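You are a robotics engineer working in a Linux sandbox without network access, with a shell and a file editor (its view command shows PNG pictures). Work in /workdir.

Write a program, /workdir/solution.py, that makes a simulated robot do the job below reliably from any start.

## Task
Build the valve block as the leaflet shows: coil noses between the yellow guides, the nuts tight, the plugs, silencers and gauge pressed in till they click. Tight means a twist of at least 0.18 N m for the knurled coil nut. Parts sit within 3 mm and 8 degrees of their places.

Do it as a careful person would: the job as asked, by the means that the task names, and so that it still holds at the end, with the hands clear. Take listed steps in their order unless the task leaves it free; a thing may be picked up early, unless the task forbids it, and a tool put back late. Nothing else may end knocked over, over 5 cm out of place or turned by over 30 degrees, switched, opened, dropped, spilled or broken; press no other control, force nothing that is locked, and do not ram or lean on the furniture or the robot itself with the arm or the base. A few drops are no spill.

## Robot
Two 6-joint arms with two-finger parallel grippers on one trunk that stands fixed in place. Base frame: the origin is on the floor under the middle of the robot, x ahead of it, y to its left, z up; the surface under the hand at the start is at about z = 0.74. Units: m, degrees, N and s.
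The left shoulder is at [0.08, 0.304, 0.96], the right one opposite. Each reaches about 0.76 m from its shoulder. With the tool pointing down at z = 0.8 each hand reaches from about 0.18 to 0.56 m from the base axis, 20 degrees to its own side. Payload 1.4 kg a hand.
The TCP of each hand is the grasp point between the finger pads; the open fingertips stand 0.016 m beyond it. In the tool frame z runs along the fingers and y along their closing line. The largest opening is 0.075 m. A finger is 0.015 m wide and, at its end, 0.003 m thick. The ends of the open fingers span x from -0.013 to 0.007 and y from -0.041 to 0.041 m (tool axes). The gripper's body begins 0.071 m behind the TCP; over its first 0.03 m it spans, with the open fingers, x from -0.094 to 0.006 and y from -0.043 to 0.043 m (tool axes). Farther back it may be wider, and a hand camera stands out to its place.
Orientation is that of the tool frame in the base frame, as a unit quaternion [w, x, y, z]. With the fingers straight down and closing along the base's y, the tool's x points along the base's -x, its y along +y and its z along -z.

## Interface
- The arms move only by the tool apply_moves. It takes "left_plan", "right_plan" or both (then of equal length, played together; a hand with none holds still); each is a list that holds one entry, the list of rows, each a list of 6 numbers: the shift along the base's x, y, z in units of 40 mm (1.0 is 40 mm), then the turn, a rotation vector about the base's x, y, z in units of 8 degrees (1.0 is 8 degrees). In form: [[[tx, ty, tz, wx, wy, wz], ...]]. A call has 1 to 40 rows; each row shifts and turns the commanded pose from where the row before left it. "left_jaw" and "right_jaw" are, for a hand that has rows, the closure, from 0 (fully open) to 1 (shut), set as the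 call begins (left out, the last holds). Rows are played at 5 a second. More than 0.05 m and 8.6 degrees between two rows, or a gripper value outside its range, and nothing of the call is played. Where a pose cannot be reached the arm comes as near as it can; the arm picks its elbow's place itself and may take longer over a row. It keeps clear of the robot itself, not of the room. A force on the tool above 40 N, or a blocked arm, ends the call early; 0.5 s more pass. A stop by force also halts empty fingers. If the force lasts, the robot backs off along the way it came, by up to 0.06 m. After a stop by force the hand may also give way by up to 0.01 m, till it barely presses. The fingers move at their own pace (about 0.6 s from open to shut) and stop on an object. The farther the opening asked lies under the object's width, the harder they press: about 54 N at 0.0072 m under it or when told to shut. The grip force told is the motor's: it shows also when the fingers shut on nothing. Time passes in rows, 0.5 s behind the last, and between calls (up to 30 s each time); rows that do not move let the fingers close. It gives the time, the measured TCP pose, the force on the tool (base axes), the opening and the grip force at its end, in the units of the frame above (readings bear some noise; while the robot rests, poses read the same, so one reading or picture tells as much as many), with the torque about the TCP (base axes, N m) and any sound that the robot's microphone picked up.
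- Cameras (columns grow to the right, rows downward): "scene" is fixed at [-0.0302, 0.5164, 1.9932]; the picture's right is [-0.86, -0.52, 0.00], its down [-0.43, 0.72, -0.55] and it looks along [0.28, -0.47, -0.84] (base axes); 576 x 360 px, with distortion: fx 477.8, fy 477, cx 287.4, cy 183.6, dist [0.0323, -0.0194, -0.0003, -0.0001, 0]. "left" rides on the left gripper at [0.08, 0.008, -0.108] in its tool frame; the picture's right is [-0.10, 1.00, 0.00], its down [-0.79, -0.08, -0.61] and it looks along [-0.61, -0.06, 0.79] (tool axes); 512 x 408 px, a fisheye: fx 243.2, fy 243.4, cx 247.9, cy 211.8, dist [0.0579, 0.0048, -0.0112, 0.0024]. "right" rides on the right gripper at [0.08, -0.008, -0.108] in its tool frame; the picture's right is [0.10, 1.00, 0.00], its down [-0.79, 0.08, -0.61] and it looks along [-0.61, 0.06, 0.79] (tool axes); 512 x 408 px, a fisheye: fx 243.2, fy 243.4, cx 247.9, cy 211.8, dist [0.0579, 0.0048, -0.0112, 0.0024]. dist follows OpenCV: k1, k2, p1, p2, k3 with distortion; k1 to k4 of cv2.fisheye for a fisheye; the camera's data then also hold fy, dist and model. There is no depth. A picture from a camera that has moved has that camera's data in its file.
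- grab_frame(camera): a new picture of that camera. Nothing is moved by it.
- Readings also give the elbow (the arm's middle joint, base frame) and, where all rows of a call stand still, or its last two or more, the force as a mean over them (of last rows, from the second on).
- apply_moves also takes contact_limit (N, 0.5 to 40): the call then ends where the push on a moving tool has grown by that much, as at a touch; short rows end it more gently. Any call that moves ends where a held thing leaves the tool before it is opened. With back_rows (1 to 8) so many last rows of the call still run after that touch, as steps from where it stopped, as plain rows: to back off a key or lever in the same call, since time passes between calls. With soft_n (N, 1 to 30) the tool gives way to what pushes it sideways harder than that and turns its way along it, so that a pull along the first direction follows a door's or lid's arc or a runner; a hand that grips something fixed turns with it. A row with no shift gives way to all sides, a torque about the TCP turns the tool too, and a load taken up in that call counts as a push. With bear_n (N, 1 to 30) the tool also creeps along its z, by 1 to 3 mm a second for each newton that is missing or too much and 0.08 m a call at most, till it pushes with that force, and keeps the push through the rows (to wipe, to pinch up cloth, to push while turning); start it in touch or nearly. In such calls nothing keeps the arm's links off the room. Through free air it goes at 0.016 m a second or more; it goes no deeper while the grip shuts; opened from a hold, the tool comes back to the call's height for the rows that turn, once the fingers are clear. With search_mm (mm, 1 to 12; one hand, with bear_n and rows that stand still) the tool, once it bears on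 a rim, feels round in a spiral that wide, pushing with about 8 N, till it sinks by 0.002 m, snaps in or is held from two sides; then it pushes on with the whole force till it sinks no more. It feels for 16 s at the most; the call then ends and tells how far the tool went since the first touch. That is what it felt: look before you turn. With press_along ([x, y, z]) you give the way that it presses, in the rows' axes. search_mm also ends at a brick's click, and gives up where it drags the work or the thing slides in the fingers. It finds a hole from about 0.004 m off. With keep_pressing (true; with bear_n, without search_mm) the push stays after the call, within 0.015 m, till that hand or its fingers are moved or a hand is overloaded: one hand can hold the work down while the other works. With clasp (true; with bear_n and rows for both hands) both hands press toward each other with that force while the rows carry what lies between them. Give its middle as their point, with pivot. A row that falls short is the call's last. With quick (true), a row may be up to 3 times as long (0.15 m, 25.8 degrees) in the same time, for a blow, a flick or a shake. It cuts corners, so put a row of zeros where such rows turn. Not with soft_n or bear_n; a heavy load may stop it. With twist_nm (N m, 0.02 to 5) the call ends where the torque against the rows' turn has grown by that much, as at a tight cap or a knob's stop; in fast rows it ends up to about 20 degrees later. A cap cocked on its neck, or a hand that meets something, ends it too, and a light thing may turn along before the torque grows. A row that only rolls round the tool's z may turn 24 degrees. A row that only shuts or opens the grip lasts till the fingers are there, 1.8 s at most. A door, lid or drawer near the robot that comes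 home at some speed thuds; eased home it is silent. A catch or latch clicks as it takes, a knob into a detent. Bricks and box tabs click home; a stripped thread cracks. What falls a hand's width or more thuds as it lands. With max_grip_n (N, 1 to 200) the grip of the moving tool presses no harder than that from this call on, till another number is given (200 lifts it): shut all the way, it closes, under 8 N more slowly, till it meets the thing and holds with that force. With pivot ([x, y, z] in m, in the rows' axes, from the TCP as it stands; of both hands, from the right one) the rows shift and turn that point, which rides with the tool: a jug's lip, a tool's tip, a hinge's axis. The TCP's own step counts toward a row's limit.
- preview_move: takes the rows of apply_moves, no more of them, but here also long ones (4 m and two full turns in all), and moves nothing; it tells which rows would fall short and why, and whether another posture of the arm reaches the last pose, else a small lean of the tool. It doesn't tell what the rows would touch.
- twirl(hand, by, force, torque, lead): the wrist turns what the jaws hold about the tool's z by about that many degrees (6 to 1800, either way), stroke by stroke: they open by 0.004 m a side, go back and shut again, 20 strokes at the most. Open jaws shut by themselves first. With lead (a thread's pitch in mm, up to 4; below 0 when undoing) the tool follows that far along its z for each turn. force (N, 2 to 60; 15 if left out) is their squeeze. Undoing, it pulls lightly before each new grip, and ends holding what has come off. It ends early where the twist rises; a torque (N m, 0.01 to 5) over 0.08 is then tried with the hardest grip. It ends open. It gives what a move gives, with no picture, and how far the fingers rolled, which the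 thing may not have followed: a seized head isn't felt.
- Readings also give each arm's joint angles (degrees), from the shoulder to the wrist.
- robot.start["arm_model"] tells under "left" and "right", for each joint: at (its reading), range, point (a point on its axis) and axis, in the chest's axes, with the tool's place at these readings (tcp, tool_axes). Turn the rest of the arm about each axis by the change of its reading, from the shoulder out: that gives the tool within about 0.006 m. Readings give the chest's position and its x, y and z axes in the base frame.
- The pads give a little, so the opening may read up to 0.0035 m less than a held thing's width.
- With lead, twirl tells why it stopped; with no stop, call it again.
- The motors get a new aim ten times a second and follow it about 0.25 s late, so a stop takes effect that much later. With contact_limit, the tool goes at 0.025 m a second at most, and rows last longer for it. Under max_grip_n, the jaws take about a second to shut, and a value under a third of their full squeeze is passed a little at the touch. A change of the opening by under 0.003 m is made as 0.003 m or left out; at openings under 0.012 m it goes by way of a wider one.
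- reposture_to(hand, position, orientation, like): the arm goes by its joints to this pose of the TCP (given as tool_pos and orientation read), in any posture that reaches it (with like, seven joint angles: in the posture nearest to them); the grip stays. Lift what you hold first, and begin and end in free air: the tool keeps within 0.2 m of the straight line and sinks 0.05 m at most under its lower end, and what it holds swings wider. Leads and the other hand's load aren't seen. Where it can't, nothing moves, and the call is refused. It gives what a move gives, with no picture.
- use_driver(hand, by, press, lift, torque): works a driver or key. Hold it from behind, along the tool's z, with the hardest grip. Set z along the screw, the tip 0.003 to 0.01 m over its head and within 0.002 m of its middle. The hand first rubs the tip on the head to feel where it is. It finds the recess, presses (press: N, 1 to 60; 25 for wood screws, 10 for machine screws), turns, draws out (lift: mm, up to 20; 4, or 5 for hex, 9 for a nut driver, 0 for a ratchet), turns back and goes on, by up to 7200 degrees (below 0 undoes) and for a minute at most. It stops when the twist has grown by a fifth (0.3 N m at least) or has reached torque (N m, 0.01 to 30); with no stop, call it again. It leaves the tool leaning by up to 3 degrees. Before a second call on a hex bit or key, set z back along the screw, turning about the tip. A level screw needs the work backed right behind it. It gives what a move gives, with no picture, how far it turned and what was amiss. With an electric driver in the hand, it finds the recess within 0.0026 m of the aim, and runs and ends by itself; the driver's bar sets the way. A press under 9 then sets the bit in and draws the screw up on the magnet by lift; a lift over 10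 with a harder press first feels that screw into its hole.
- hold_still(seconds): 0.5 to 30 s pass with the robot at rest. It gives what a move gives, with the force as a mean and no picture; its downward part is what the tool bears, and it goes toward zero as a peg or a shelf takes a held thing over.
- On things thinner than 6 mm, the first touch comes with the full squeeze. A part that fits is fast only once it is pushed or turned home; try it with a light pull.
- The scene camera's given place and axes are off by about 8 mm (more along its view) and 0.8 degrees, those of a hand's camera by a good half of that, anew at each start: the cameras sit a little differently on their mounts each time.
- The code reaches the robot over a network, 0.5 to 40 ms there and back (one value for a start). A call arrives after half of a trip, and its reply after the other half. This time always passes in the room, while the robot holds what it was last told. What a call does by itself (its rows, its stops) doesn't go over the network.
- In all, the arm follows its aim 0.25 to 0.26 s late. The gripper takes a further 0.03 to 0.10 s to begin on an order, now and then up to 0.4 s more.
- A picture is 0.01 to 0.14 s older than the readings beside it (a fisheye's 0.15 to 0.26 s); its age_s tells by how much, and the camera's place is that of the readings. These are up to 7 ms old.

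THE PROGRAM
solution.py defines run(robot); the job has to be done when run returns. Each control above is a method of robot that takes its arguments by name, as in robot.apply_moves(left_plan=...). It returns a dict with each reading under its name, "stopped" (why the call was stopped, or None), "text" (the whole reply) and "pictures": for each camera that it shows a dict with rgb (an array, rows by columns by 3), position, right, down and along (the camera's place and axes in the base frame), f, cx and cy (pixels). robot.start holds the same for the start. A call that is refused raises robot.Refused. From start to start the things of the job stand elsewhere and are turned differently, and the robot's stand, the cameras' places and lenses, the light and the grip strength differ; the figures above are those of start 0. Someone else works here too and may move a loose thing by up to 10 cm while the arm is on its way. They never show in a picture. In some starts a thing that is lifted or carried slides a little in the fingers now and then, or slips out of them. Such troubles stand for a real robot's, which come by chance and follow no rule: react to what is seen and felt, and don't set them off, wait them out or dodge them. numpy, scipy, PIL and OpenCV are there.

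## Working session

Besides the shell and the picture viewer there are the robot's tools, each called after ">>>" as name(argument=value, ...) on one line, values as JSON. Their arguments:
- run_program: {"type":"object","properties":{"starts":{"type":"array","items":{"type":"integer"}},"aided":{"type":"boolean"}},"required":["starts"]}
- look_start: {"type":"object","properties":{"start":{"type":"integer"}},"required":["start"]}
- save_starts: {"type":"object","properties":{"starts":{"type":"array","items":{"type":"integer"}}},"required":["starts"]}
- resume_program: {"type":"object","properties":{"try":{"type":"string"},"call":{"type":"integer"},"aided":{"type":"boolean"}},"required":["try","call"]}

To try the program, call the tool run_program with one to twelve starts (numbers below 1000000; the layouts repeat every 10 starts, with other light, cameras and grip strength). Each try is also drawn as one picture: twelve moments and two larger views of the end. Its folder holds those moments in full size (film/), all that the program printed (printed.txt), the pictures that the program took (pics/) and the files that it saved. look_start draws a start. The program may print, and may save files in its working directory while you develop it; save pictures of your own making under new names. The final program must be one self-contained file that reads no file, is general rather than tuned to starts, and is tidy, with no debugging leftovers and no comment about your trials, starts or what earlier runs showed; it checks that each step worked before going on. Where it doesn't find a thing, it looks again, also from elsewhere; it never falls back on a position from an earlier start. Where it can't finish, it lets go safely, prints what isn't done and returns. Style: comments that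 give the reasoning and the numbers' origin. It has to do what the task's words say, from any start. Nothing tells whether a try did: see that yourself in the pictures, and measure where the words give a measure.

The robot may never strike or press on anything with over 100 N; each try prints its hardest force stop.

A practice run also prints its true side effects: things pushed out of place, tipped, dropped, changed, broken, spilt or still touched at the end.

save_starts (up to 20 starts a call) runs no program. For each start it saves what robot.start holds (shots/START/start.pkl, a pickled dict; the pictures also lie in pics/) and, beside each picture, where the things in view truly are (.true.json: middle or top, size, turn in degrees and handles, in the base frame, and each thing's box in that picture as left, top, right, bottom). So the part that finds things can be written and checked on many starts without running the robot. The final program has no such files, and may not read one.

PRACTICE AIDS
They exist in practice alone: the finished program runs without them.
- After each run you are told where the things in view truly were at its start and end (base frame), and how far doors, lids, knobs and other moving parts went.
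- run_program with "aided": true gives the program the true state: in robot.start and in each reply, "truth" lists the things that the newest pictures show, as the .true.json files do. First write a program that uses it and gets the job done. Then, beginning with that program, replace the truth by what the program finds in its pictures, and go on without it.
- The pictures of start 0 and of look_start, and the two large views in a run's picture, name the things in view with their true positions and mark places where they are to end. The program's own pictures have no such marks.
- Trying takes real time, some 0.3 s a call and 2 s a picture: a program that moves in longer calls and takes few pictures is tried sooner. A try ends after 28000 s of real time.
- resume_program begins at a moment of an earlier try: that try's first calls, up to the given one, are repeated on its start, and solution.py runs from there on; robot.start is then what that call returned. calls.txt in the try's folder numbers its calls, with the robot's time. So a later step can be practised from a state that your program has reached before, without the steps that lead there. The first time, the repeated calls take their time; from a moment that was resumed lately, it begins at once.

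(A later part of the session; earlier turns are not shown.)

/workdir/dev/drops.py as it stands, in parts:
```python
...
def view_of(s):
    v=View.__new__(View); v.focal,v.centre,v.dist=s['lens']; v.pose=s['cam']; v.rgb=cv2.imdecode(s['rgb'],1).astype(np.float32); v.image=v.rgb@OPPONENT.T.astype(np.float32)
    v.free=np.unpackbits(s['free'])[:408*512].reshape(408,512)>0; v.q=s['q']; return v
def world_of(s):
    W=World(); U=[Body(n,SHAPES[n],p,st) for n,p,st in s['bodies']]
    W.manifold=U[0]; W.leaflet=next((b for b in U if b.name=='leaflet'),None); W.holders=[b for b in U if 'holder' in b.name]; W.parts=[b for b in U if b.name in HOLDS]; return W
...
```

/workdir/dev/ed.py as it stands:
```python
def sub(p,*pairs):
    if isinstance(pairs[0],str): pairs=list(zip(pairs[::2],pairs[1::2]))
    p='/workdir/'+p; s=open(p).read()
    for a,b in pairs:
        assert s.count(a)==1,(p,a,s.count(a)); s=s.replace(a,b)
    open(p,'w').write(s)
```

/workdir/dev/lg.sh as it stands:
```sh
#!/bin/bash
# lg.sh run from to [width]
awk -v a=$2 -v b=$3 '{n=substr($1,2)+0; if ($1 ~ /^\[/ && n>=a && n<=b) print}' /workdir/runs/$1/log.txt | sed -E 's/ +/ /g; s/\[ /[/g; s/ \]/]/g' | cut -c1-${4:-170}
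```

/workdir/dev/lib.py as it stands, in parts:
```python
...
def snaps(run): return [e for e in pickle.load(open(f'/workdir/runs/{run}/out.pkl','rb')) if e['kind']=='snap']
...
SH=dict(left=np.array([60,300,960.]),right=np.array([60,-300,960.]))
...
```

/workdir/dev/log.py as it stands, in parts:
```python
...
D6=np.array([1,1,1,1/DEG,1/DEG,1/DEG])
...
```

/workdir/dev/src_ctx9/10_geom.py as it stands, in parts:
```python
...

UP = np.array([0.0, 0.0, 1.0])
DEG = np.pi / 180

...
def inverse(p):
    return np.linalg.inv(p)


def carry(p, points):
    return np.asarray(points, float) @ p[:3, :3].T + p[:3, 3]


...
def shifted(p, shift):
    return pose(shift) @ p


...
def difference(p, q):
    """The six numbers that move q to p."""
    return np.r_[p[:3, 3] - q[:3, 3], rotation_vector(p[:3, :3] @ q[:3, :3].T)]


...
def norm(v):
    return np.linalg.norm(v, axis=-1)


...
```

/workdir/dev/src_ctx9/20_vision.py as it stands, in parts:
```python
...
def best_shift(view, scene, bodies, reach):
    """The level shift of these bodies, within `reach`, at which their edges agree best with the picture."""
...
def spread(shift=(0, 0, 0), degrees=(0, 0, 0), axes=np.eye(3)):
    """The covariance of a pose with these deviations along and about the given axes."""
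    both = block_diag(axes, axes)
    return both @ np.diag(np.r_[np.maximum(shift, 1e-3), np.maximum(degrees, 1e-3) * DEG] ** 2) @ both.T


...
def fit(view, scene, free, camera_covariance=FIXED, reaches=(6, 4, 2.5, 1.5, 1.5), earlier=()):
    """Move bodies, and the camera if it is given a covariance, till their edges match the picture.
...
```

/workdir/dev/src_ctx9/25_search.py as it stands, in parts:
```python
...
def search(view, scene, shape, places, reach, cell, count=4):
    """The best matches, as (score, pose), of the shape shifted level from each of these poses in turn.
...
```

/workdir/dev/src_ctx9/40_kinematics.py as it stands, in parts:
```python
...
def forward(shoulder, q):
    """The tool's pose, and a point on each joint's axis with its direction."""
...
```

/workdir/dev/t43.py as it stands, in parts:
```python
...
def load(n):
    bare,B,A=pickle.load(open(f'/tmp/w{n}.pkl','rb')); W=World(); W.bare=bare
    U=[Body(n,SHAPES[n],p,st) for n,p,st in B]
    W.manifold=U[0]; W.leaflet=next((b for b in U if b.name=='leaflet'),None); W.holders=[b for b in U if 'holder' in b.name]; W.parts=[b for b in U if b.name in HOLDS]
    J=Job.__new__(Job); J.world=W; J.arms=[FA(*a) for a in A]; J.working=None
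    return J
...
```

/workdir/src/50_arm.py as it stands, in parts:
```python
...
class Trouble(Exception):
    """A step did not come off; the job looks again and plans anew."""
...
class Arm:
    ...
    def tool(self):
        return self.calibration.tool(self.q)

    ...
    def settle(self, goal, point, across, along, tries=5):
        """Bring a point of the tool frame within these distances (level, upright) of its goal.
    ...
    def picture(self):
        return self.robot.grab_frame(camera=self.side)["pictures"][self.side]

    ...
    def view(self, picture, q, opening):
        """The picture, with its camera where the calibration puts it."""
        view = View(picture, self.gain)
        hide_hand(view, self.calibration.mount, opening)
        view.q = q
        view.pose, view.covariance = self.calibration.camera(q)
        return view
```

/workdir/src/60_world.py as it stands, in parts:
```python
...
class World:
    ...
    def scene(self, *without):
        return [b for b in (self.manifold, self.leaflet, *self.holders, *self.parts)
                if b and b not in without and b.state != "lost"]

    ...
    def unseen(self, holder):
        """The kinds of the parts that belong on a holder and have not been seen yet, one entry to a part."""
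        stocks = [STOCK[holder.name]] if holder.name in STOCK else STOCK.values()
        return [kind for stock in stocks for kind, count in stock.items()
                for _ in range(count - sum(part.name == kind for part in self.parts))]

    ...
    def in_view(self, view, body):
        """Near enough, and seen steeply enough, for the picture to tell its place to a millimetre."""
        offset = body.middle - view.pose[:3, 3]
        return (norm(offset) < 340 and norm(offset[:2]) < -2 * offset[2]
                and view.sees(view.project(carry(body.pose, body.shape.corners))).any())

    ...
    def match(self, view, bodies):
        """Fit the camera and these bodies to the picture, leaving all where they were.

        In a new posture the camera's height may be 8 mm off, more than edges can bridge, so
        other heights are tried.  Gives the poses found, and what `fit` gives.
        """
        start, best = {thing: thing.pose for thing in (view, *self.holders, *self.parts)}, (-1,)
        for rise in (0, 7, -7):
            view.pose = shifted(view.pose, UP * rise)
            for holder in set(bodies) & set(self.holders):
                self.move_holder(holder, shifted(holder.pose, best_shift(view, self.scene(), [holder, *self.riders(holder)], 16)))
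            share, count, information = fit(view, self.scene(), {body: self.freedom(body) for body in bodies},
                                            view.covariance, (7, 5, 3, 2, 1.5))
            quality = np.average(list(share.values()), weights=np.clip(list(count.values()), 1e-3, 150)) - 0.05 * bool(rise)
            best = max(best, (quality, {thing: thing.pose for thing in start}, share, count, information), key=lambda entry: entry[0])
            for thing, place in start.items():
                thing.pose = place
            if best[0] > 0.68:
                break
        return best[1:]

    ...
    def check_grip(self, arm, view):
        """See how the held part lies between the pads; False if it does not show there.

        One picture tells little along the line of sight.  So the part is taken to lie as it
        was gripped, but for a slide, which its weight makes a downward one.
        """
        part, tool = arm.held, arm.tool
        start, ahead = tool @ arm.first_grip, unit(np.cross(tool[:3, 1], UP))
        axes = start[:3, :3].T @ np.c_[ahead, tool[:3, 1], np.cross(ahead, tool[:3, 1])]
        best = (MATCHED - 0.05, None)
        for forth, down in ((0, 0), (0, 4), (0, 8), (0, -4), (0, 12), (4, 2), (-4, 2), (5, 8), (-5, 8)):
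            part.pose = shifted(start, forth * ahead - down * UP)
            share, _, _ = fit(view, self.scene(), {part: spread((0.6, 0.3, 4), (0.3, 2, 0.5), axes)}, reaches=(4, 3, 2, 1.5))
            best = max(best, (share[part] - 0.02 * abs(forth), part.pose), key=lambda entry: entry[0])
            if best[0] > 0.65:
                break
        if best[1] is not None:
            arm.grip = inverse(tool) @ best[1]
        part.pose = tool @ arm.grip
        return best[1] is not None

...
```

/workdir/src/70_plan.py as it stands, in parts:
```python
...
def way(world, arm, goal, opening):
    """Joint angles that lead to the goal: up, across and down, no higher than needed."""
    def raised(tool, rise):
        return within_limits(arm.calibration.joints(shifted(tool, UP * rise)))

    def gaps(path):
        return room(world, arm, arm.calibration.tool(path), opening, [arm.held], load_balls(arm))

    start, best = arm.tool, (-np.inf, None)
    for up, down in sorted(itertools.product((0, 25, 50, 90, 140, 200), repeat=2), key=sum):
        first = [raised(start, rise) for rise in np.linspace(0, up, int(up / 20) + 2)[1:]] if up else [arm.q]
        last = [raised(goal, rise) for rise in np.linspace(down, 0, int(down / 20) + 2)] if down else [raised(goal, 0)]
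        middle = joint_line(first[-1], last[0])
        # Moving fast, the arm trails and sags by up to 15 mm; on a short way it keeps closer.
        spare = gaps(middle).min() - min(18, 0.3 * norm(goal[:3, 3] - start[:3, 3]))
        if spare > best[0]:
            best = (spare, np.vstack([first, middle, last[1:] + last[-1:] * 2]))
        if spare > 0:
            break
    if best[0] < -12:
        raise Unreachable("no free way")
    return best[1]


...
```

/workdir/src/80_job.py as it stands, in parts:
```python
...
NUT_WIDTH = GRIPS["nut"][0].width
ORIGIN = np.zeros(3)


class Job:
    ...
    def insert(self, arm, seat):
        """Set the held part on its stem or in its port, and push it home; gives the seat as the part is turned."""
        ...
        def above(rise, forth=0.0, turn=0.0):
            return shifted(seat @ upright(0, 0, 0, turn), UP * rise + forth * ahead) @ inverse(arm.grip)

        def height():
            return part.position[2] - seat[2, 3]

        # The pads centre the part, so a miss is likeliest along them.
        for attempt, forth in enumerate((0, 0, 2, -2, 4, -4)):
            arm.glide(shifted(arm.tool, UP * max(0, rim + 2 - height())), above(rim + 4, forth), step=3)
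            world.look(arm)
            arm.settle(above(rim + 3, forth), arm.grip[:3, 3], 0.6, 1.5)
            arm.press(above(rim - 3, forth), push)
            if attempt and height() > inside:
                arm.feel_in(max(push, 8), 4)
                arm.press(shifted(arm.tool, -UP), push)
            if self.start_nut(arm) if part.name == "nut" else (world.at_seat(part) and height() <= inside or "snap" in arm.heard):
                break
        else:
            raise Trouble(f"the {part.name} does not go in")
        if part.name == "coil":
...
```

View /workdir/dev/m.png

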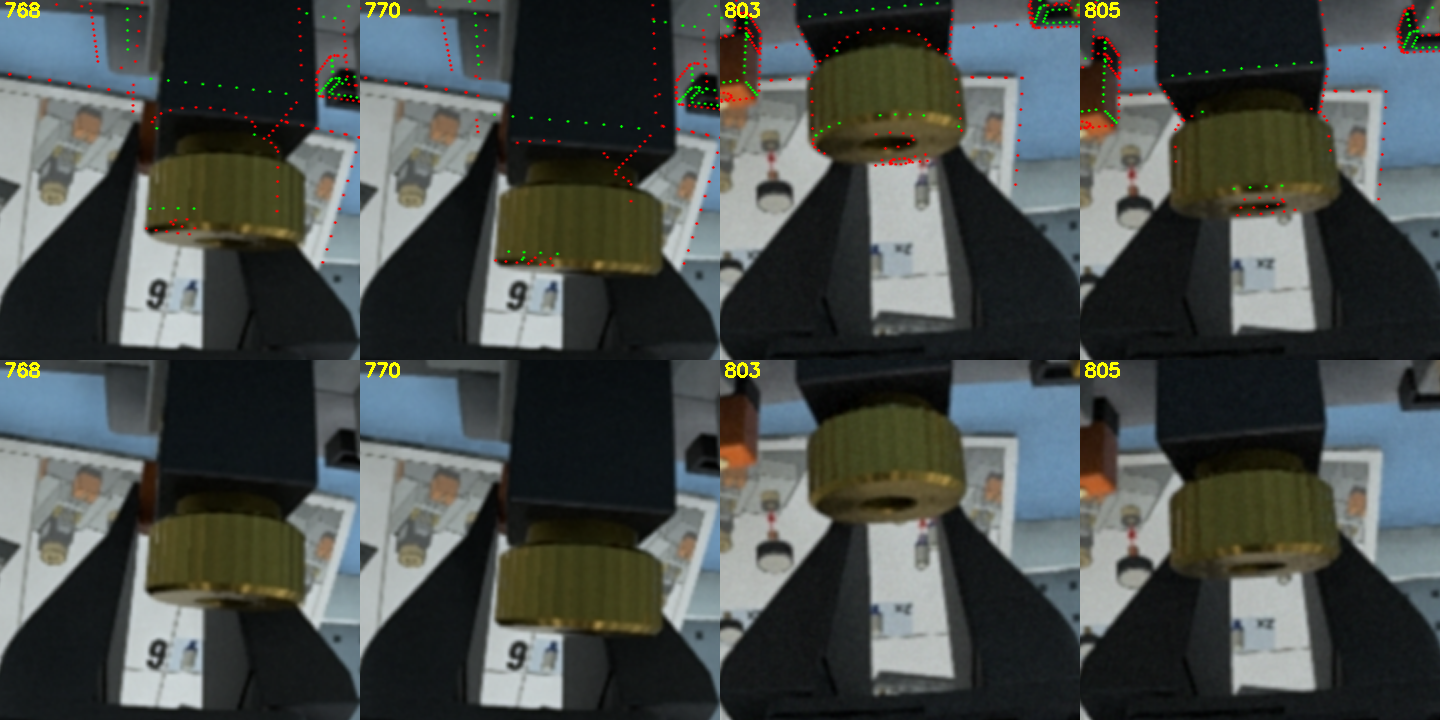

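```bash
cd /workdir; sed -n 150,371p src/20_vision.py; cat src/25_search.py | sed -n 55,95p
```

```text
    def edges(self, eye):
        """Edge points with their directions, the cylinders' outlines from `eye` included."""
        rows = [self._edges]
        for i in np.flatnonzero(self.round & (self.half[:, 2] > 1)):
            to_eye = eye[:2] - self.middle[i, :2]
            spread = np.arccos(min(self.half[i, 0] / max(norm(to_eye), 1e-6), 1))
            count = int(np.clip(self.half[i, 2] * 0.8, 1, 10))
            for a in np.arctan2(to_eye[1], to_eye[0]) + np.array([-spread, spread]):
                rows.append([(i, np.cos(a), np.sin(a), z, 0, 0, 1)
                             for z in (np.arange(count) + 1) * 2 / (count + 1) - 1])
        rows = np.vstack(rows)
        solid = rows[:, 0].astype(int)
        return self.middle[solid] + rows[:, 1:4] * self.half[solid], rows[:, 4:], solid

    def cast(self, eye, rays):
        """Distance, material and surface normal where the rays first meet the shape."""
        rays = np.where(np.abs(rays) < 1e-9, 1e-9, rays)
        a, b = (self.low - eye)[None] / rays[:, None], (self.high - eye)[None] / rays[:, None]
        enter, leave = np.minimum(a, b), np.maximum(a, b)
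        if self.round.any():
            offset = eye[:2] - self.middle[self.round, :2]
            flat = (rays[:, :2] ** 2).sum(1)[:, None]
            mid = -(rays[:, :2] @ offset.T) / flat
            square = mid ** 2 - ((offset ** 2).sum(1) - self.half[self.round, 0] ** 2) / flat
            chord = np.where(square > 0, np.sqrt(np.abs(square)), -1e6)
            enter[:, self.round, :2] = (mid - chord)[..., None]
            leave[:, self.round, :2] = (mid + chord)[..., None]
        near = np.maximum(np.maximum(enter[..., 0], enter[..., 1]), enter[..., 2])
        far = np.minimum(np.minimum(leave[..., 0], leave[..., 1]), leave[..., 2])
        near[(near > far) | (near < 0)] = np.inf
        solid, each = near.argmin(1), np.arange(len(rays))
        distance = near[each, solid]
        axis = enter[each, solid].argmax(1)
        normal = -np.eye(3)[axis] * np.sign(rays)
        wall = self.round[solid] & (axis < 2) & np.isfinite(distance)
        normal[wall] = unit((eye + rays[wall] * distance[wall, None] - self.middle[solid[wall]]) * (1, 1, 0))
        return distance, self.material[solid], normal

    def depth(self, up):
        """How far the shape reaches below its origin when this direction of its own points up."""
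        level = np.where(self.round, self.half[:, 0] * norm(up[:2]), self.half[:, :2] @ np.abs(up[:2]))
        return max(0, *(level + self.half[:, 2] * abs(up[2]) - self.middle @ up))

    def clearance(self, points):
        """Distance from each point to the shape; below zero inside it."""
        if len(points) > 4000:
            return np.concatenate([self.clearance(half) for half in np.array_split(points, 2)])
        offset = np.abs(points[:, None] - self.middle)
        gap = offset - self.half
        gap[:, self.round, 0] = norm(offset[:, self.round, :2]) - self.half[self.round, 0]
        gap[:, self.round, 1] = -1e3
        return (norm(np.maximum(gap, 0)) + np.minimum(gap.max(2), 0)).min(1)


class Body:
    """A shape at a place in the world."""

    def __init__(self, name, shape, place, state="loose"):
        self.name, self.shape, self.pose, self.state = name, shape, place, state

    @property
    def position(self):
        return self.pose[:3, 3]

    @property
    def middle(self):
        return carry(self.pose, UP * self.shape.height / 2)


def cast(view, bodies, rays):
    """Distance, material, normal and body number that these rays from the camera meet."""
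    eye = view.pose[:3, 3]
    distance = np.full(len(rays), np.inf)
    material, owner = np.zeros(len(rays), int), np.full(len(rays), -1)
    normal = np.tile(UP, (len(rays), 1))
    for number, body in enumerate(bodies):
        near = np.flatnonzero(norm(np.cross(rays, body.middle - eye)) < body.shape.bound)
        if not len(near):
            continue
        turn = body.pose[:3, :3]
        d, m, n = body.shape.cast((eye - body.position) @ turn, rays[near] @ turn)
        first = d < distance[near]
        hit = near[first]
        distance[hit], material[hit], normal[hit], owner[hit] = d[first], m[first], n[first] @ turn.T, number
    return distance, material, normal, owner


def shaded(material, normal):
    """Expected colour: the light comes from above, so walls are darker than tops."""
    up = np.clip(normal[:, 2:], 0, 1)
    return PALETTE[material] * up + WALL_PALETTE[material] * (1 - up)


def visible_edges(view, body, scene):
    """The body's edge points that the camera sees, each with the colour step expected across it."""
    eye = view.pose[:3, 3]
    local, along, solid = body.shape.edges(carry(inverse(body.pose), eye))
    points = carry(body.pose, local)
    pixels = view.project(points)
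    keep = np.flatnonzero(view.sees(pixels))
    keep = keep[cast(view, scene, unit(points[keep] - eye))[0] > norm(points[keep] - eye) - 0.4]
    local, along, solid, points, pixels = local[keep], along[keep], solid[keep], points[keep], pixels[keep]
    tangent = view.project(points + 0.5 * along @ body.pose[:3, :3].T) - pixels
    across = unit(tangent) @ QUARTER_TURN
    (d0, m0, n0, _), (d1, m1, n1, _) = (cast(view, scene, view.rays(pixels + s * across)) for s in (-1.3, 1.3))
    step = (shaded(m1, n1) - shaded(m0, n0)) @ OPPONENT.T
    # Where two flush faces of one material meet there is nothing to see.
    flush = (m0 == m1) & ((n0 * n1).sum(1) > 0.9) & (np.abs(np.minimum(d0, 1e4) - np.minimum(d1, 1e4)) < 8)
    keep = ~flush & (norm(tangent) > 0.12)
    # The sign of a step between like greys depends on the lamps, so it is left open.
    step[(m0 == m1) | (norm(step) < 35)] = 0
    return local[keep], along[keep], step[keep], solid[keep]


def seek_edges(view, pixels, across, step, reach):
    """How far each expected edge lies from its pixel, along `across`, and how clear it is (0 to 1)."""
    offsets = np.arange(-np.ceil(reach) - 1.5, np.ceil(reach) + 1.6, 0.5)
    line = pixels[:, None] + offsets[:, None] * across[:, None]
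    beside = across[:, None, ::-1] * (1, -1)
    profile = sum(view.sample(line + s * beside) for s in (-1, 0, 1)) / 3
    slope = profile[:, 4:] - profile[:, :-4]
    size = norm(slope)
    agree = (slope * unit(step)[:, None]).sum(2)
    score = np.where(norm(step)[:, None] > 0, np.maximum(agree, 0) ** 2 / (size + 1e-6), 0.6 * size)
    level = (profile[:, 4:, 0] + profile[:, :-4, 0]) / 2 + 40
    left, mid, right = score[:, :-2], score[:, 1:-1], score[:, 2:]
    clear = (mid / level[:, 1:-1]) * ((mid >= left) & (mid > right) & view.sees(line[:, 3:-3]))
    best = (np.sqrt(clear) * np.exp(-0.5 * (offsets[3:-3] / (0.8 * reach)) ** 2)).argmax(1)
    at = np.arange(len(best)), best
    fine = 0.25 * (left[at] - right[at]) / np.minimum(left[at] - 2 * mid[at] + right[at], -1e-6)
    return offsets[3:-3][best] + np.clip(fine, -0.3, 0.3), np.clip((clear[at] - 0.03) / 0.15, 0, 1)


def edge_terms(view, points, along, step, reach):
    """Pixel misses of world edge points, their clearness, and pixels per mm of motion."""
    pixels = view.project(points)
    across = unit(view.project(points + 0.5 * along) - pixels) @ QUARTER_TURN
    miss, clear = seek_edges(view, pixels, across, step, reach)
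    gain = np.stack([((view.project(points + 0.1 * e) - pixels) * across).sum(1) * 10 for e in np.eye(3)], 1)
    return miss, clear, gain


def best_shift(view, scene, bodies, reach):
    """The level shift of these bodies, within `reach`, at which their edges agree best with the picture."""
    edges = [visible_edges(view, body, scene) for body in bodies]
    points = np.vstack([carry(body.pose, edge[0]) for body, edge in zip(bodies, edges)])
    along = np.vstack([edge[1] @ body.pose[:3, :3].T for body, edge in zip(bodies, edges)])
    step = np.vstack([edge[2] for edge in edges])
    keep = np.flatnonzero(norm(step) > 0)
    keep = keep[::len(keep) // 400 + 1]
    points, along, step = points[keep], along[keep], unit(step[keep])
    across = 2.5 * unit(view.project(points + 0.5 * along) - view.project(points)) @ QUARTER_TURN
    grid = np.arange(-reach, reach + 1, 2.0)
    shifts = np.stack(np.meshgrid(grid, grid, [0]), -1).reshape(-1, 3)
    pixels = view.project(points + shifts[:, None])
    a, b = view.sample(pixels - across), view.sample(pixels + across)
    agree = ((b - a) * step).sum(2) / ((a[..., 0] + b[..., 0]) / 2 + 40)
    score = (np.clip(agree, -0.1, 0.25) * view.sees(pixels)).sum(1)
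    # Along a lone straight edge all shifts are equally good; the least is taken.
    return shifts[((score + 1) * (1 - 0.15 * norm(shifts) / reach)).argmax()]


def robust_step(rows, miss, clear, reach, prior, offset):
    """Least squares for the edge misses, with outliers weighted down and a Gaussian prior."""
    change = np.zeros(rows.shape[1])
    for width in np.geomspace(reach, max(0.3 * reach, 0.6), 5):
        # Neighbouring points share their errors, so each counts as one of 1 px.
        weight = clear / (1 + ((miss - rows @ change) / width) ** 2) ** 2
        information = rows.T @ (rows * weight[:, None])
        change = np.linalg.solve(information + prior, rows.T @ (weight * miss) - prior @ offset)
    return change, information


def spread(shift=(0, 0, 0), degrees=(0, 0, 0), axes=np.eye(3)):
    """The covariance of a pose with these deviations along and about the given axes."""
    both = block_diag(axes, axes)
    return both @ np.diag(np.r_[np.maximum(shift, 1e-3), np.maximum(degrees, 1e-3) * DEG] ** 2) @ both.T


FIXED = spread()


def fit(view, scene, free, camera_covariance=FIXED, reaches=(6, 4, 2.5, 1.5, 1.5), earlier=()):
    """Move bodies, and the camera if it is given a covariance, till their edges match the picture.

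    `free` maps each body to be matched to the covariance of its place, in its own axes.
    With `earlier` views of the same scene, the covariance is that of all cameras together.
    Gives each body's share of edge points that were found, the number that were looked
    for, and what the picture tells about the camera's place (an information matrix).
    """
    views, bodies = [view, *earlier], list(free)
    prior = block_diag(*(np.linalg.inv(covariance) for covariance in (camera_covariance, *free.values())))
    offset = np.zeros(len(prior))
    slot = {thing: slice(6 * k, 6 * k + 6) for k, thing in enumerate(views + bodies)}
    pairs = list(itertools.product(views, bodies))
    for stage, reach in enumerate(reaches):
        if stage % 2 == 0:
            edges = [visible_edges(seer, body, scene) for seer, body in pairs]
        rows, misses, clears, weights = [], [], [], []
        for (seer, body), (local, along, step, _) in zip(pairs, edges):
            points, turn = carry(body.pose, local), body.pose[:3, :3]
            miss, clear, gain = edge_terms(seer, points, along @ turn.T, step, reach)
            row = np.zeros((len(miss), len(prior)))
            row[:, slot[seer]] = -np.c_[gain, np.cross(points - seer.pose[:3, 3], gain)]
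            row[:, slot[body]] = np.c_[gain @ turn, np.cross(local, gain @ turn)]
            # The points of one body share the errors of its model, and far points those of the lens.
            weight = np.minimum(1, 220 / norm(points - seer.pose[:3, 3])) ** 3 * min(1, 150 / max(len(miss), 1))
            rows.append(row), misses.append(miss), clears.append(clear), weights.append(weight * clear)
        change, information = robust_step(np.vstack(rows), np.concatenate(misses), np.concatenate(weights),
                                          reach, prior, offset)
        offset += change
        for seer in views:
            seer.pose = moved(seer.pose, change[slot[seer]])
        for body in bodies:
            body.pose = body.pose @ nudge(change[slot[body]])
    count = {body: len(miss) for body, miss in zip(bodies, misses)}
    share = {body: ((np.abs(miss - row @ change) < 0.9) & (clear > 0.15)).sum() / max(len(miss), 1)
             for body, row, miss, clear in zip(bodies, rows, misses, clears)}
    total = information + prior
    posterior = total[:6, :6] - total[:6, 6:] @ np.linalg.solve(total[6:, 6:], total[6:, :6])
    return share, count, posterior - np.linalg.inv(camera_covariance[:6, :6])
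    background = surface_of(material, normal).reshape(seen.shape)
    seen &= depth.reshape(seen.shape) > norm(ground - eye) - 1.5 * shape.bound
    if not seen.any():
        return []
    if shape.bound < 50:
        # A small thing may lie wholly in the hand's shadow, which darkens its surroundings as much.
        tone[..., 0] -= np.clip(np.median((tone - SURFACE_TONES[background])[seen, 0]) + 0.1, -0.6, 0)
    known, common = likeness(tone, background), commonness(tone)

    @functools.lru_cache(None)
    def evidence(surface):
        """Without the thing, a pixel shows the known scene or something unknown, at even odds."""
        like = known if surface is None else likeness(tone, surface)
        return (np.log((0.9 * like + 0.1 * common) / (0.5 * known + 0.5 * common)) * seen).astype(np.float32)

    window = rays[slide:len(x) - slide, slide:len(y) - slide]
    matches = []
    for place in places:
        turn = place[:3, :3]
        distance, material, normal = shape.cast((eye - place[:3, 3]) @ turn, window.reshape(-1, 3) @ turn)
        inside = np.isfinite(distance).reshape(window.shape[:2]).astype(np.uint8)
        surfaces = surface_of(material, normal @ turn.T).reshape(inside.shape)
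        masks = {s: inside * (surfaces == s) for s in np.unique(surfaces[inside > 0])}
        masks[None] = cv2.dilate(inside, np.ones((7, 7))) - cv2.dilate(inside, np.ones((3, 3)))
        score = sum(cv2.matchTemplate(evidence(s), mask.astype(np.float32), cv2.TM_CCORR) for s, mask in masks.items())
        peaks = np.argwhere(score == cv2.dilate(score, np.ones((7, 7))))
        for i, j in peaks[np.argsort(-score[tuple(peaks.T)])[:count]]:
            matches.append((score[i, j] * cell ** 2, shifted(place, ((i - slide) * cell, (j - slide) * cell, 0))))
    return matches


def distinct(matches, distance, angle, count):
    """The best matches that differ from each other in place or in turn."""
    kept = []
    for score, place in sorted(matches, key=lambda match: -match[0]):
        gaps = [difference(place, other) for _, other in kept]
        if all(norm(gap[:3]) > distance or norm(gap[3:]) > angle for gap in gaps):
            kept.append((score, place))
            if len(kept) == count:
                break
    return kept
```

```bash
cd /workdir; for r in 021 013; do grep -H "look " runs/${r}_*/log.txt | python3 -c "
import sys,re
n=0
for l in sys.stdin:
    m=re.search(r'ma([\d.]+)/(\d+)',l)
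    n+=1
    if m and float(m[1])<0.5 and int(m[2])>300 and 'foot' in l: print(l[5:16],l.split(':')[1].split(']')[0],m[0],re.search(r'ERR \[[^]]*\]',l)[0],end=' | ')
print(n)"; done | sed -E 's/ +/ /g'
```

```text
021_start32 [75 158 ma0.36/706 ERR [ 7.7 3.6 -5.5] | 021_start32 [77 165 ma0.15/654 ERR [ 7.5 3. -6.1] | 021_start32 [85 178 ma0.15/637 ERR [ 7.5 2.6 -5.5] | 021_start32 [96 214 ma0.13/633 ERR [ 8.7 4.5 -5.8] | 021_start32 [103 244 ma0.15/661 ERR [ 8.9 3.9 -5.3] | 021_start32 [112 278 ma0.16/630 ERR [ 9. 4.1 -5. ] | 021_start33 [768 1546 ma0.20/514 ERR [ 4.2 -2.3 2.3] | 021_start33 [770 1549 ma0.32/475 ERR [ 4.8 -1.7 1.4] | 021_start33 [778 1562 ma0.31/509 ERR [ 3.6 -2.7 2.6] | 021_start37 [785 1481 ma0.12/1006 ERR [ 6.3 2.9 -5.8] | 021_start37 [920 1759 ma0.05/390 ERR [ 3. 2.1 -6.9] | 021_start39 [30 75 ma0.26/693 ERR [-0.6 0.5 0.7] | 1051
013_start13 [603 1267 ma0.15/477 ERR [ 5.1 -3.3 11.5] | 013_start13 [605 1294 ma0.19/447 ERR [ 3.4 -4.9 10. ] | 013_start14 [678 1295 ma0.13/1165 ERR [-0.7 -2.4 -5.5] | 013_start14 [680 1300 ma0.16/1139 ERR [-0.5 1.3 0.1] | 013_start14 [852 1658 ma0.26/449 ERR [-1.1 -5.3 1.8] | 013_start14 [961 1856 ma0.20/601 ERR [-3.2 0.5 3. ] | 013_start16 [30 107 ma0.23/631 ERR [1.2 0.9 1. ] | 013_start18 [96 200 ma0.29/1187 ERR [0.7 0.4 0.8] | 903
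```

```bash
cd /workdir; python3 - <<'E'
import sys; sys.path.insert(0,'dev')
from ed import sub
sub('src/20_vision.py','''def best_shift(view, scene, bodies, reach):
    """The level shift of these bodies, within `reach`, at which their edges agree best with the picture."""
''','''def best_shift(view, scene, bodies, reach, rise=0):
    """The shift of these bodies, within `reach` and `rise`, at which their edges agree best with the picture."""
''','np.meshgrid(grid, grid, [0])','np.meshgrid(grid, grid, np.arange(-rise, rise + 1, 2.0))')
sub('src/60_world.py','''        In a new posture the camera's height may be 8 mm off, more than edges can bridge, so
        other heights are tried.  Gives the poses found, and what `fit` gives.
        """
        start, best = {thing: thing.pose for thing in (view, *self.holders, *self.parts)}, (-1,)
        for rise in (0, 7, -7):
            view.pose = shifted(view.pose, UP * rise)
''','''        In a new posture the camera may be 10 mm off, more than edges can bridge, so other
        places are tried.  Gives the poses found, and what `fit` gives.
        """
        def shifts():
            yield ORIGIN
            if self.manifold in bodies and self.in_view(view, self.manifold):
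                yield -best_shift(view, self.scene(), [self.manifold], 12, 12)
            yield from (7 * UP, -7 * UP)

        start, best = {thing: thing.pose for thing in (view, *self.holders, *self.parts)}, (-1,)
        for shift in shifts():
            view.pose = shifted(view.pose, shift)
''','0.05 * bool(rise)','0.05 * shift.any()')
sub('src/80_job.py','ORIGIN = np.zeros(3)\n','')
sub('src/10_geom.py','UP = np.array([0.0, 0.0, 1.0])\n','ORIGIN, UP = np.zeros(3), np.array([0.0, 0.0, 1.0])\n')
E
cd dev; cat > t57.py <<'E'
from drops import *
for run,ns in (('021_start32',(75,77,85,96)),('021_start33',(768,770,778)),('021_start37',(785,920)),('021_start39',(30,)),('013_start13',(603,605)),('013_start14',(678,680,852,961)),('013_start16',(30,)),('013_start18',(96,)))[int(sys.argv[1])::2]:
    S=pickle.load(open(f'/workdir/runs/{run}/snaps.pkl','rb'))
    for s in S:
        if s['n'] in ns:
            W=world_of(s); v=view_of(s); v.covariance=spread([1.5]*3,[0.25]*3); t0=time.time()
            sh=best_shift(v,W.scene(),[W.manifold],12,12); t1=time.time()
            poses,share,count,_=W.match(v,[W.manifold])
            print(run,s['n'],W.in_view(v,W.manifold),-sh,'->',difference(poses[v],v.pose)*D6,round(share[W.manifold],2),count[W.manifold],round(t1-t0,2))
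E
python3 t57.py 0 & python3 t57.py 1; wait
```

```text
021_start33 768 True [-4. -6. -2.] -> [-3.15 -6.07 -2.36 -0.23 -0.27  0.45] 0.69 541 0.14
021_start33 770 True [-2. -6. -2.] -> [-2.32 -6.13 -1.7  -0.22 -0.25  0.5 ] 0.69 521 0.1
021_start33 778 True [-2. -4. -2.] -> [-2.98 -4.79 -2.3  -0.3  -0.3   0.4 ] 0.68 529 0.1
021_start39 30 True [-0. -0. -0.] -> [ 0.02  0.02 -0.03  0.    0.   -0.01] 0.68 702 0.09
013_start14 678 True [-0. -0. -0.] -> [ 0.01  0.03 -0.02 -0.01 -0.   -0.01] 0.72 1169 0.15
013_start14 680 True [-0. -0. -0.] -> [ 0.    0.03 -0.01 -0.01 -0.   -0.  ] 0.69 1051 0.13
013_start14 852 True [ 2. -4. -0.] -> [ 2.66 -3.75 -0.21  0.01 -0.02 -0.23] 0.71 452 0.09
013_start14 961 False [-4. -2. -6.] -> [-3.93 -1.81 -6.12 -0.12  0.27 -0.12] 0.55 629 0.13
013_start18 96 True [-0. -0. -0.] -> [ 0.04  0.01 -0.01  0.    0.01  0.  ] 0.8 1196 0.14
021_start32 75 True [-4. -2.  6.] -> [-5.51 -2.31  5.84 -0.01 -0.13 -0.28] 0.57 685 0.22
021_start32 77 True [-4. -2.  6.] -> [-5.52 -1.9   5.74 -0.03 -0.14 -0.25] 0.58 662 0.13
021_start32 85 True [-4. -2.  6.] -> [-5.32 -2.05  5.35  0.01 -0.15 -0.26] 0.58 638 0.13
021_start32 96 True [-6. -4.  6.] -> [-7.6  -3.02  5.5  -0.01 -0.15 -0.2 ] 0.53 656 0.12
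021_start37 785 False [12.  4.  8.] -> [-0.14 -0.11  0.32 -0.01 -0.03 -0.02] 0.13 1008 0.16
021_start37 920 False [10. -0. 12.] -> [-1.38 -0.32 -7.56  0.04  0.06 -0.08] 0.11 387 0.08
013_start13 603 True [-4. -6. -2.] -> [-3.61 -5.31 -3.52 -0.03 -0.17  0.14] 0.74 497 0.09
013_start13 605 True [-6. -4. -2.] -> [-4.42 -3.9  -2.93 -0.07 -0.11  0.22] 0.72 485 0.09
013_start16 30 True [-0. -0. -0.] -> [-0.01  0.05  0.05 -0.03  0.01 -0.  ] 0.64 642 0.07
```

```bash
cd /workdir/dev; python3 sv.py 021_start37 3 1 785 787 920 922 783 918;  ./lg.sh 021_start37 783 800 170 | grep -v "stops so far" | grep -v "play . 4"; ./lg.sh 021_start37 918 934 170 | grep -v "stops so far" | grep -v "play . 4"
```

```text
[783 1475] play l 8 tool [467.9 -189.4 798.9] F [0.8 -2.1 -1.9] w 21.0
[783 1475] insert left [640. 171. 781.]
[783 1475] carry_to left [640. 171. 781.] 22.3 0
[784 1481] play l 31 foot [1.6 -0.2 13.4] lean [-1. 0.6] yaw 0.2 F [11.1 1.4 -0.1] w 21.0
[785 1481] look ma0.12/1006 seen 1 sh0.82 foot [1.8 -0.3 13.2] lean [-1. 1.2] yaw 0.2 ERR [6.3 2.9 -5.8] tilt 1 TRUE [-4.8 -2.9 19.] yaw 1 grip [20.9 -0.2 22.2]
[786 1483] play l 5 foot [2. 0.5 7.1] lean [-0.6 0.4] yaw 0.0 F [3.4 -0.3 -0.1] w 21.0
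[787 1483] look ma0.65/946 seen 1 sh0.74 foot [0.1 0.2 7.6] lean [-0.6 -0.4] yaw 0.2 ERR [-0.4 3.2 -0.5] tilt 1 TRUE [0.3 -3.1 8.] yaw 1 grip [20.5 -0.1 22.]
[788 1485] press [639. 177. 816.] 20
[789 1489] play l 16 foot [1.8 -0.9 6.] lean [-0.2 0.1] yaw 0.1 F [-6.9 -0.8 1.7] w 21.0
[790 1491] play l 5 foot [-0. 0.7 13.8] lean [0.1 -0.2] yaw -0.2 F [1.8 0.8 0.4] w 21.0
[791 1491] look ma0.60/1000 seen 1 sh0.92 foot [-0.9 -4.3 14.3] lean [0.2 0.2] yaw -0.1 ERR [0.3 0.5 0.3] tilt 1 TRUE [-1.1 -4.8 14.] yaw 1 grip [22.6 -0.1 18.5]
[796 1498] press [640. 173. 815.] 20
[797 1502] play l 17 foot [0.1 -0.3 6.7] lean [-0.1 0.1] yaw -0.2 F [-7.7 -0.8 1.9] w 21.0
[797 1502] feel_in 20 4
[798 1521] TEXT apply_moves the left tool went since the first touch: [0.0001, -0.0003, -0.0001]
[799 1522] press [640. 172. 815.] 20
[800 1525] play l 14 foot [-0.6 0.3 6.8] lean [-1.5 -0.4] yaw 2.6 F [8.8 2. 1.9] w 21.0
[918 1753] play l 8 tool [532.6 -216.6 799.3] F [1.9 -2.8 -0.7] w 38.9
[918 1753] insert left [713. 127. 773.]
[918 1753] carry_to left [713. 127. 773.] 28 0
[919 1759] play l 26 foot [-2.2 -1.5 19.6] lean [-0.5 0.5] yaw -0.0 F [9.3 -1.4 -2.5] w 38.9
[920 1759] look ma0.05/390 seen 1 sh0.81 foot [-1.9 -1.7 19.7] lean [-0.2 -0.5] yaw -0.0 ERR [3. 2.1 -6.9] tilt 1 TRUE [-5. -3.9 26.6] yaw 43 grip [27.8 -0.2 21.4]
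[921 1760] play l 5 foot [0.2 -1.7 13.6] lean [-0.7 -0.] yaw 0.0 F [2. 0.1 -0.8] w 38.9
[922 1760] look ma0.59/383 seen 1 sh0.86 foot [-0.1 -3.9 14.2] lean [-0.6 0.1] yaw 0.0 ERR [-0.3 1.2 0.6] tilt 2 TRUE [-0.1 -5.1 13.6] yaw 43 grip [27.6 -0.4 21.4]
[927 1767] press [711. 131. 819.] 6
[928 1771] play l 13 foot [-0.5 -2.1 -0.3] lean [-0.2 0.7] yaw 0.0 F [-12.1 -0.1 0.6] w 38.6
[928 1771] press [711. 131. 808.] 14
[929 1774] play l 12 foot [-0.8 -0. -0.6] lean [0.7 -0.2] yaw 0.0 F [2.7 0. 2.4] w 38.6
[929 1774] press [711. 131. 808.] 20
[930 1778] TEXT apply_moves heard: snap
[930 1778] play l 14 foot [-0.5 -0.9 -1.4] lean [-0.3 0.8] yaw -0.0 F [6.9 -0.6 1.6] w 38.6
[930 1778] let_go left placed
[931 1779] play l 1 foot [-5.2 -1.4 7.9] lean [0.2 0.8] yaw 0.0 F [-6.1 1.5 0.1] w 50.7
[932 1781] play l 7 tool [715.4 134.2 845.4] F [0.9 0.6 -0.2] w 50.7
[933 1781] look ma0.58/403 seen 0 sh-1.00 tool [713.8 133.3 845.3] ERR [-5.1 -1.2 8.3] tilt 0 TRUE [0.1 0. -0.4] yaw 43 
[933 1781] MEASURE gauge -0.3 sh 0.80 ERR [-0.1 -0. 0.1] tilt 0 TRUE [0.1 0. -0.4] yaw 43
[933 1781] withdraw
[933 1781] park left
[934 1788] play l 30 tool [221.5 521.7 988.7] F [1.5 1. 0.8] w 50.7
[934 1788] DONE 12
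[934 1788] WALL 3050 {'reposture_to': array([18. , 30.6]), 'apply_moves': array([813. , 2693.3]), 'grab_frame': array([103. , 199.4])} cpu 102.207968045 rss 603
```

View /workdir/dev/m.png

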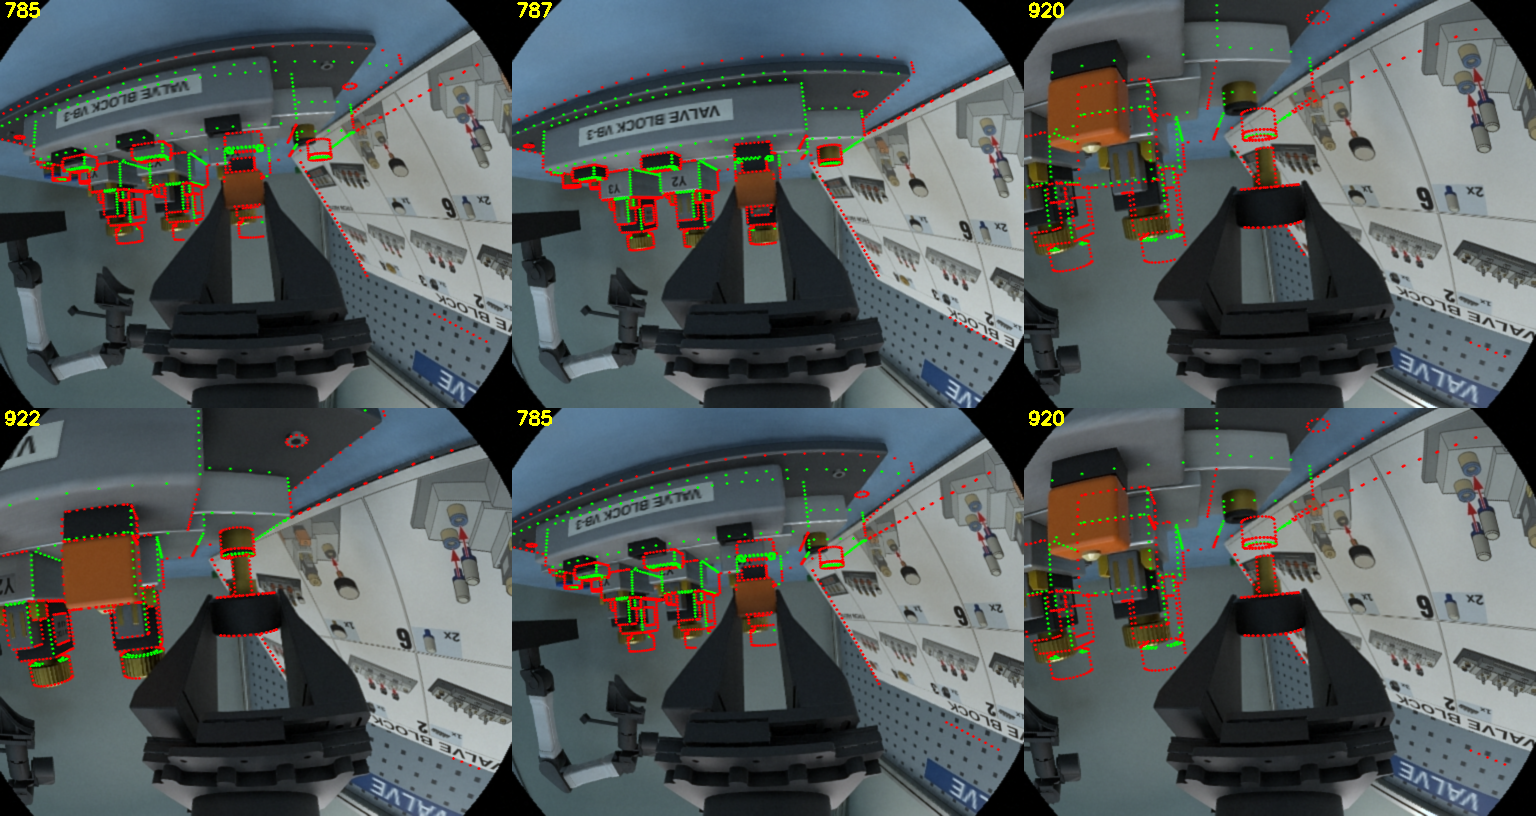

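```bash
cd /workdir/dev; ls ../runs/021_start37/pics | head -4; ls ../runs/021_start37/pics | wc -l; cat > t58.py <<'E'
from drops import *
import json
for run in ('021_start37','021_start32','021_start33'):
    S=pickle.load(open(f'/workdir/runs/{run}/snaps.pkl','rb'))
    F=sorted(glob.glob(f'/workdir/runs/{run}/pics/*.json')); F=[f for f in F if 'true' not in f and 'scene' not in f]
    print(len(S),len(F))
    J=[json.load(open(f)) for f in F]
    if run.endswith('37'): print(J[-1])
    for s,j in zip(S[::-1],J[::-1]):
        R=forward(SH[s['side']]+(0,0.2,0.1),s['q'])[0]; c=carry(inverse(R),1e3*np.array(j['position']))
        d=c-(80,8 if s['side']=='left' else -8,-108)
        if norm(d)>1.2: print(s['n'],d,j.get('age_s'))
E
python3 t58.py | head -50
```

```text
000_left.json
000_left.png
000_right.json
000_right.png
212
99 105
{'position': [0.6382, 0.2454, 0.8382], 'right': [0.8498, 0.5163, 0.1058], 'down': [-0.1493, 0.0436, 0.9878], 'along': [0.5055, -0.8553, 0.1141], 'f': 243.2, 'cx': 247.9, 'cy': 211.8, 'fy': 243.4, 'dist': [0.0579, 0.0048, -0.0112, 0.0024], 'model': 'fisheye', 'age_s': 0.19}
908 [0.99 0.67 0.86] 0.216
898 [ 1.15 -0.02  0.64] 0.192
896 [1.18 0.37 0.73] 0.193
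891 [1.49 0.08 1.03] 0.209
889 [0.96 0.27 0.79] 0.195
885 [1.02 0.35 0.61] 0.2
874 [0.96 0.68 0.64] 0.19
872 [0.96 0.6  0.46] 0.202
867 [ 0.62 -0.51  1.14] 0.203
863 [ 1.01 -0.7   1.17] 0.216
15 [0.71 0.2  1.12] 0.202
93 99
577 [ 1.32 -0.27  0.83] 0.224
568 [1.23 0.02 0.91] 0.237
566 [ 1.02 -0.12  1.04] 0.249
561 [-0.76  0.04  1.64] 0.224
559 [-0.76 -0.02  1.19] 0.229
557 [-0.69 -0.45  1.7 ] 0.241
555 [ 1.05 -0.55  1.23] 0.247
543 [ 0.41 -1.05  1.06] 0.244
539 [ 0.51 -0.67  1.28] 0.235
537 [ 0.1  -1.07  1.02] 0.23
535 [ 0.27 -0.86  1.05] 0.248
527 [ 0.76 -0.96  1.06] 0.246
525 [ 0.63 -0.86  0.89] 0.225
518 [ 1.39 -0.04  0.58] 0.254
516 [1.54 0.12 0.92] 0.251
514 [0.89 0.23 1.31] 0.244
505 [1.1  0.03 1.03] 0.249
497 [1.03 0.15 1.31] 0.239
495 [0.9  0.49 1.09] 0.244
490 [ 0.18 -1.17  1.28] 0.232
488 [ 0.16 -0.95  1.16] 0.253
486 [ 0.25 -1.03  1.12] 0.251
484 [1.14 0.48 1.33] 0.24
475 [1.16 0.3  1.17] 0.24
473 [0.92 0.33 1.17] 0.254
468 [ 0.2  -1.08  1.08] 0.246
466 [ 0.42 -0.73  0.97] 0.245
464 [ 0.31 -0.81  0.98] 0.246
462 [1.2  0.29 1.2 ] 0.23
457 [1.27 0.26 1.16] 0.247
455 [1.09 0.51 1.27] 0.235
450 [ 0.23 -0.83  0.89] 0.253
448 [ 0.14 -1.06  1.17] 0.248
446 [ 0.36 -0.82  0.98] 0.253
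444 [0.21 1.05 0.89] 0.25
407 [0.27 0.83 1.33] 0.24
```

```bash
cd /workdir; python3 - <<'E'
import sys; sys.path.insert(0,'dev')
from ed import sub
sub('src/60_world.py','''            if self.manifold in bodies and self.in_view(view, self.manifold):
''','''            if count.get(self.manifold, 0) > 200:
''','''(0, 12), (4, 2), (-4, 2), (5, 8), (-5, 8)):
            part.pose = shifted(start, forth * ahead - down * UP)
            share, _, _ = fit(view, self.scene(), {part: spread((0.6, 0.3, 4), (0.3, 2, 0.5), axes)}, reaches=(4, 3, 2, 1.5))
            best = max(best, (share[part] - 0.02 * abs(forth), part.pose), key=lambda entry: entry[0])
''','''(0, 12), (4, 2), (-4, 2), (5, 8), (-5, 8), (0, 17), (0, 22), (0, 27)):
            part.pose = shifted(start, forth * ahead - down * UP)
            # The farther it has slid, the more freely it swings.
            loose = spread((0.6, 0.3, 4), (0.3, max(2, down / 2), 0.5), axes)
            share, count, _ = fit(view, self.scene(), {part: loose}, reaches=(4, 3, 2, 1.5))
            best = max(best, (share[part] * (count[part] >= 15) - 0.02 * abs(forth), part.pose), key=lambda entry: entry[0])
''')
sub('src/70_plan.py','''last[1:] + last[-1:] * 2]))''','''last[1:] + last[-1:] * 4]))''','''    """Joint angles that lead to the goal: up, across and down, no higher than needed."""
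''','''    """Joint angles that lead to the goal: up, across and down, no higher than needed.

    A stretched arm swings on for most of a second, so four still rows end the way.
    """
''')
sub('src/80_job.py','''            arm.settle(above(rim + 3, forth), arm.grip[:3, 3], 0.6, 1.5)
''','''            if arm.slide < 9:
                arm.settle(above(rim + 3, forth), arm.grip[:3, 3], 0.6, 1.5)
                # A part that stops far above the rim already stands on it, and has slid unseen.
                arm.grip = shifted(arm.grip, (height() - rim) * (height() > rim + 12) * -arm.tool[2, :3])
            if arm.slide >= 9:
                raise Trouble(f"the {part.name} hangs from the fingertips")
''')
sub('src/50_arm.py','''    @property
    def aim(self):''','''    @property
    def slide(self):
        """How far the held part has come down in the fingers."""
        return (self.tool @ self.first_grip)[2, 3] - (self.tool @ self.grip)[2, 3]

    @property
    def aim(self):''')
E
cd dev; python3 t57.py 0 | cut -c1-120 | head -3; cat > t59.py <<'E'
from drops import *
class A: pass
for run,ns,kind in (('021_start35',(54,56,64,75,86,97,114),'coil'),('021_start33',(768,770,803,805),'plug')):
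    S=pickle.load(open(f'/workdir/runs/{run}/snaps.pkl','rb')); g0=None
    for s in S:
        if s['n'] in ns:
            W=world_of(s); v=view_of(s); a=A(); a.tool=s['tool']; a.held=next(p for p in W.parts if p.state=='held')
            if g0 is None or s['n']==803: g0=s['grip']
            a.grip=a.first_grip=g0; t0=time.time(); r=W.check_grip(a,v)
            print(run,s['n'],r,difference(a.tool@a.grip,a.tool@g0)*D6,round(time.time()-t0,1))
E
python3 t59.py
```

```text
021_start32 75 True [-4. -2.  6.] -> [-5.51 -2.31  5.84 -0.01 -0.13 -0.28] 0.57 685 0.19
021_start32 77 True [-4. -2.  6.] -> [-5.52 -1.9   5.74 -0.03 -0.14 -0.25] 0.58 662 0.13
021_start32 85 True [-4. -2.  6.] -> [-5.32 -2.05  5.35  0.01 -0.15 -0.26] 0.58 638 0.12
021_start35 54 True [  0.36   0.04 -25.76  -2.58  -1.74  -0.18] 0.1
021_start35 56 True [  0.34   0.1  -25.25  -0.79  -0.38  -0.23] 0.1
021_start35 64 True [  0.33   0.06 -25.34  -1.71  -1.08  -0.31] 0.1
021_start35 75 True [  0.3   -0.08 -21.42  -2.2   -1.36  -0.16] 0.1
021_start35 86 True [ -0.12   0.35 -22.07   3.39   2.52   0.01] 0.1
021_start35 97 True [ -0.14   0.28 -22.39   5.22   3.78   0.11] 0.1
021_start35 114 True [  0.05  -0.49 -22.16  -0.18   0.06   0.41] 0.1
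021_start33 768 False [0. 0. 0. 0. 0. 0.] 0.1
021_start33 770 False [0. 0. 0. 0. 0. 0.] 0.1
021_start33 803 False [0. 0. 0. 0. 0. 0.] 0.1
021_start33 805 False [0. 0. 0. 0. 0. 0.] 0.1
```

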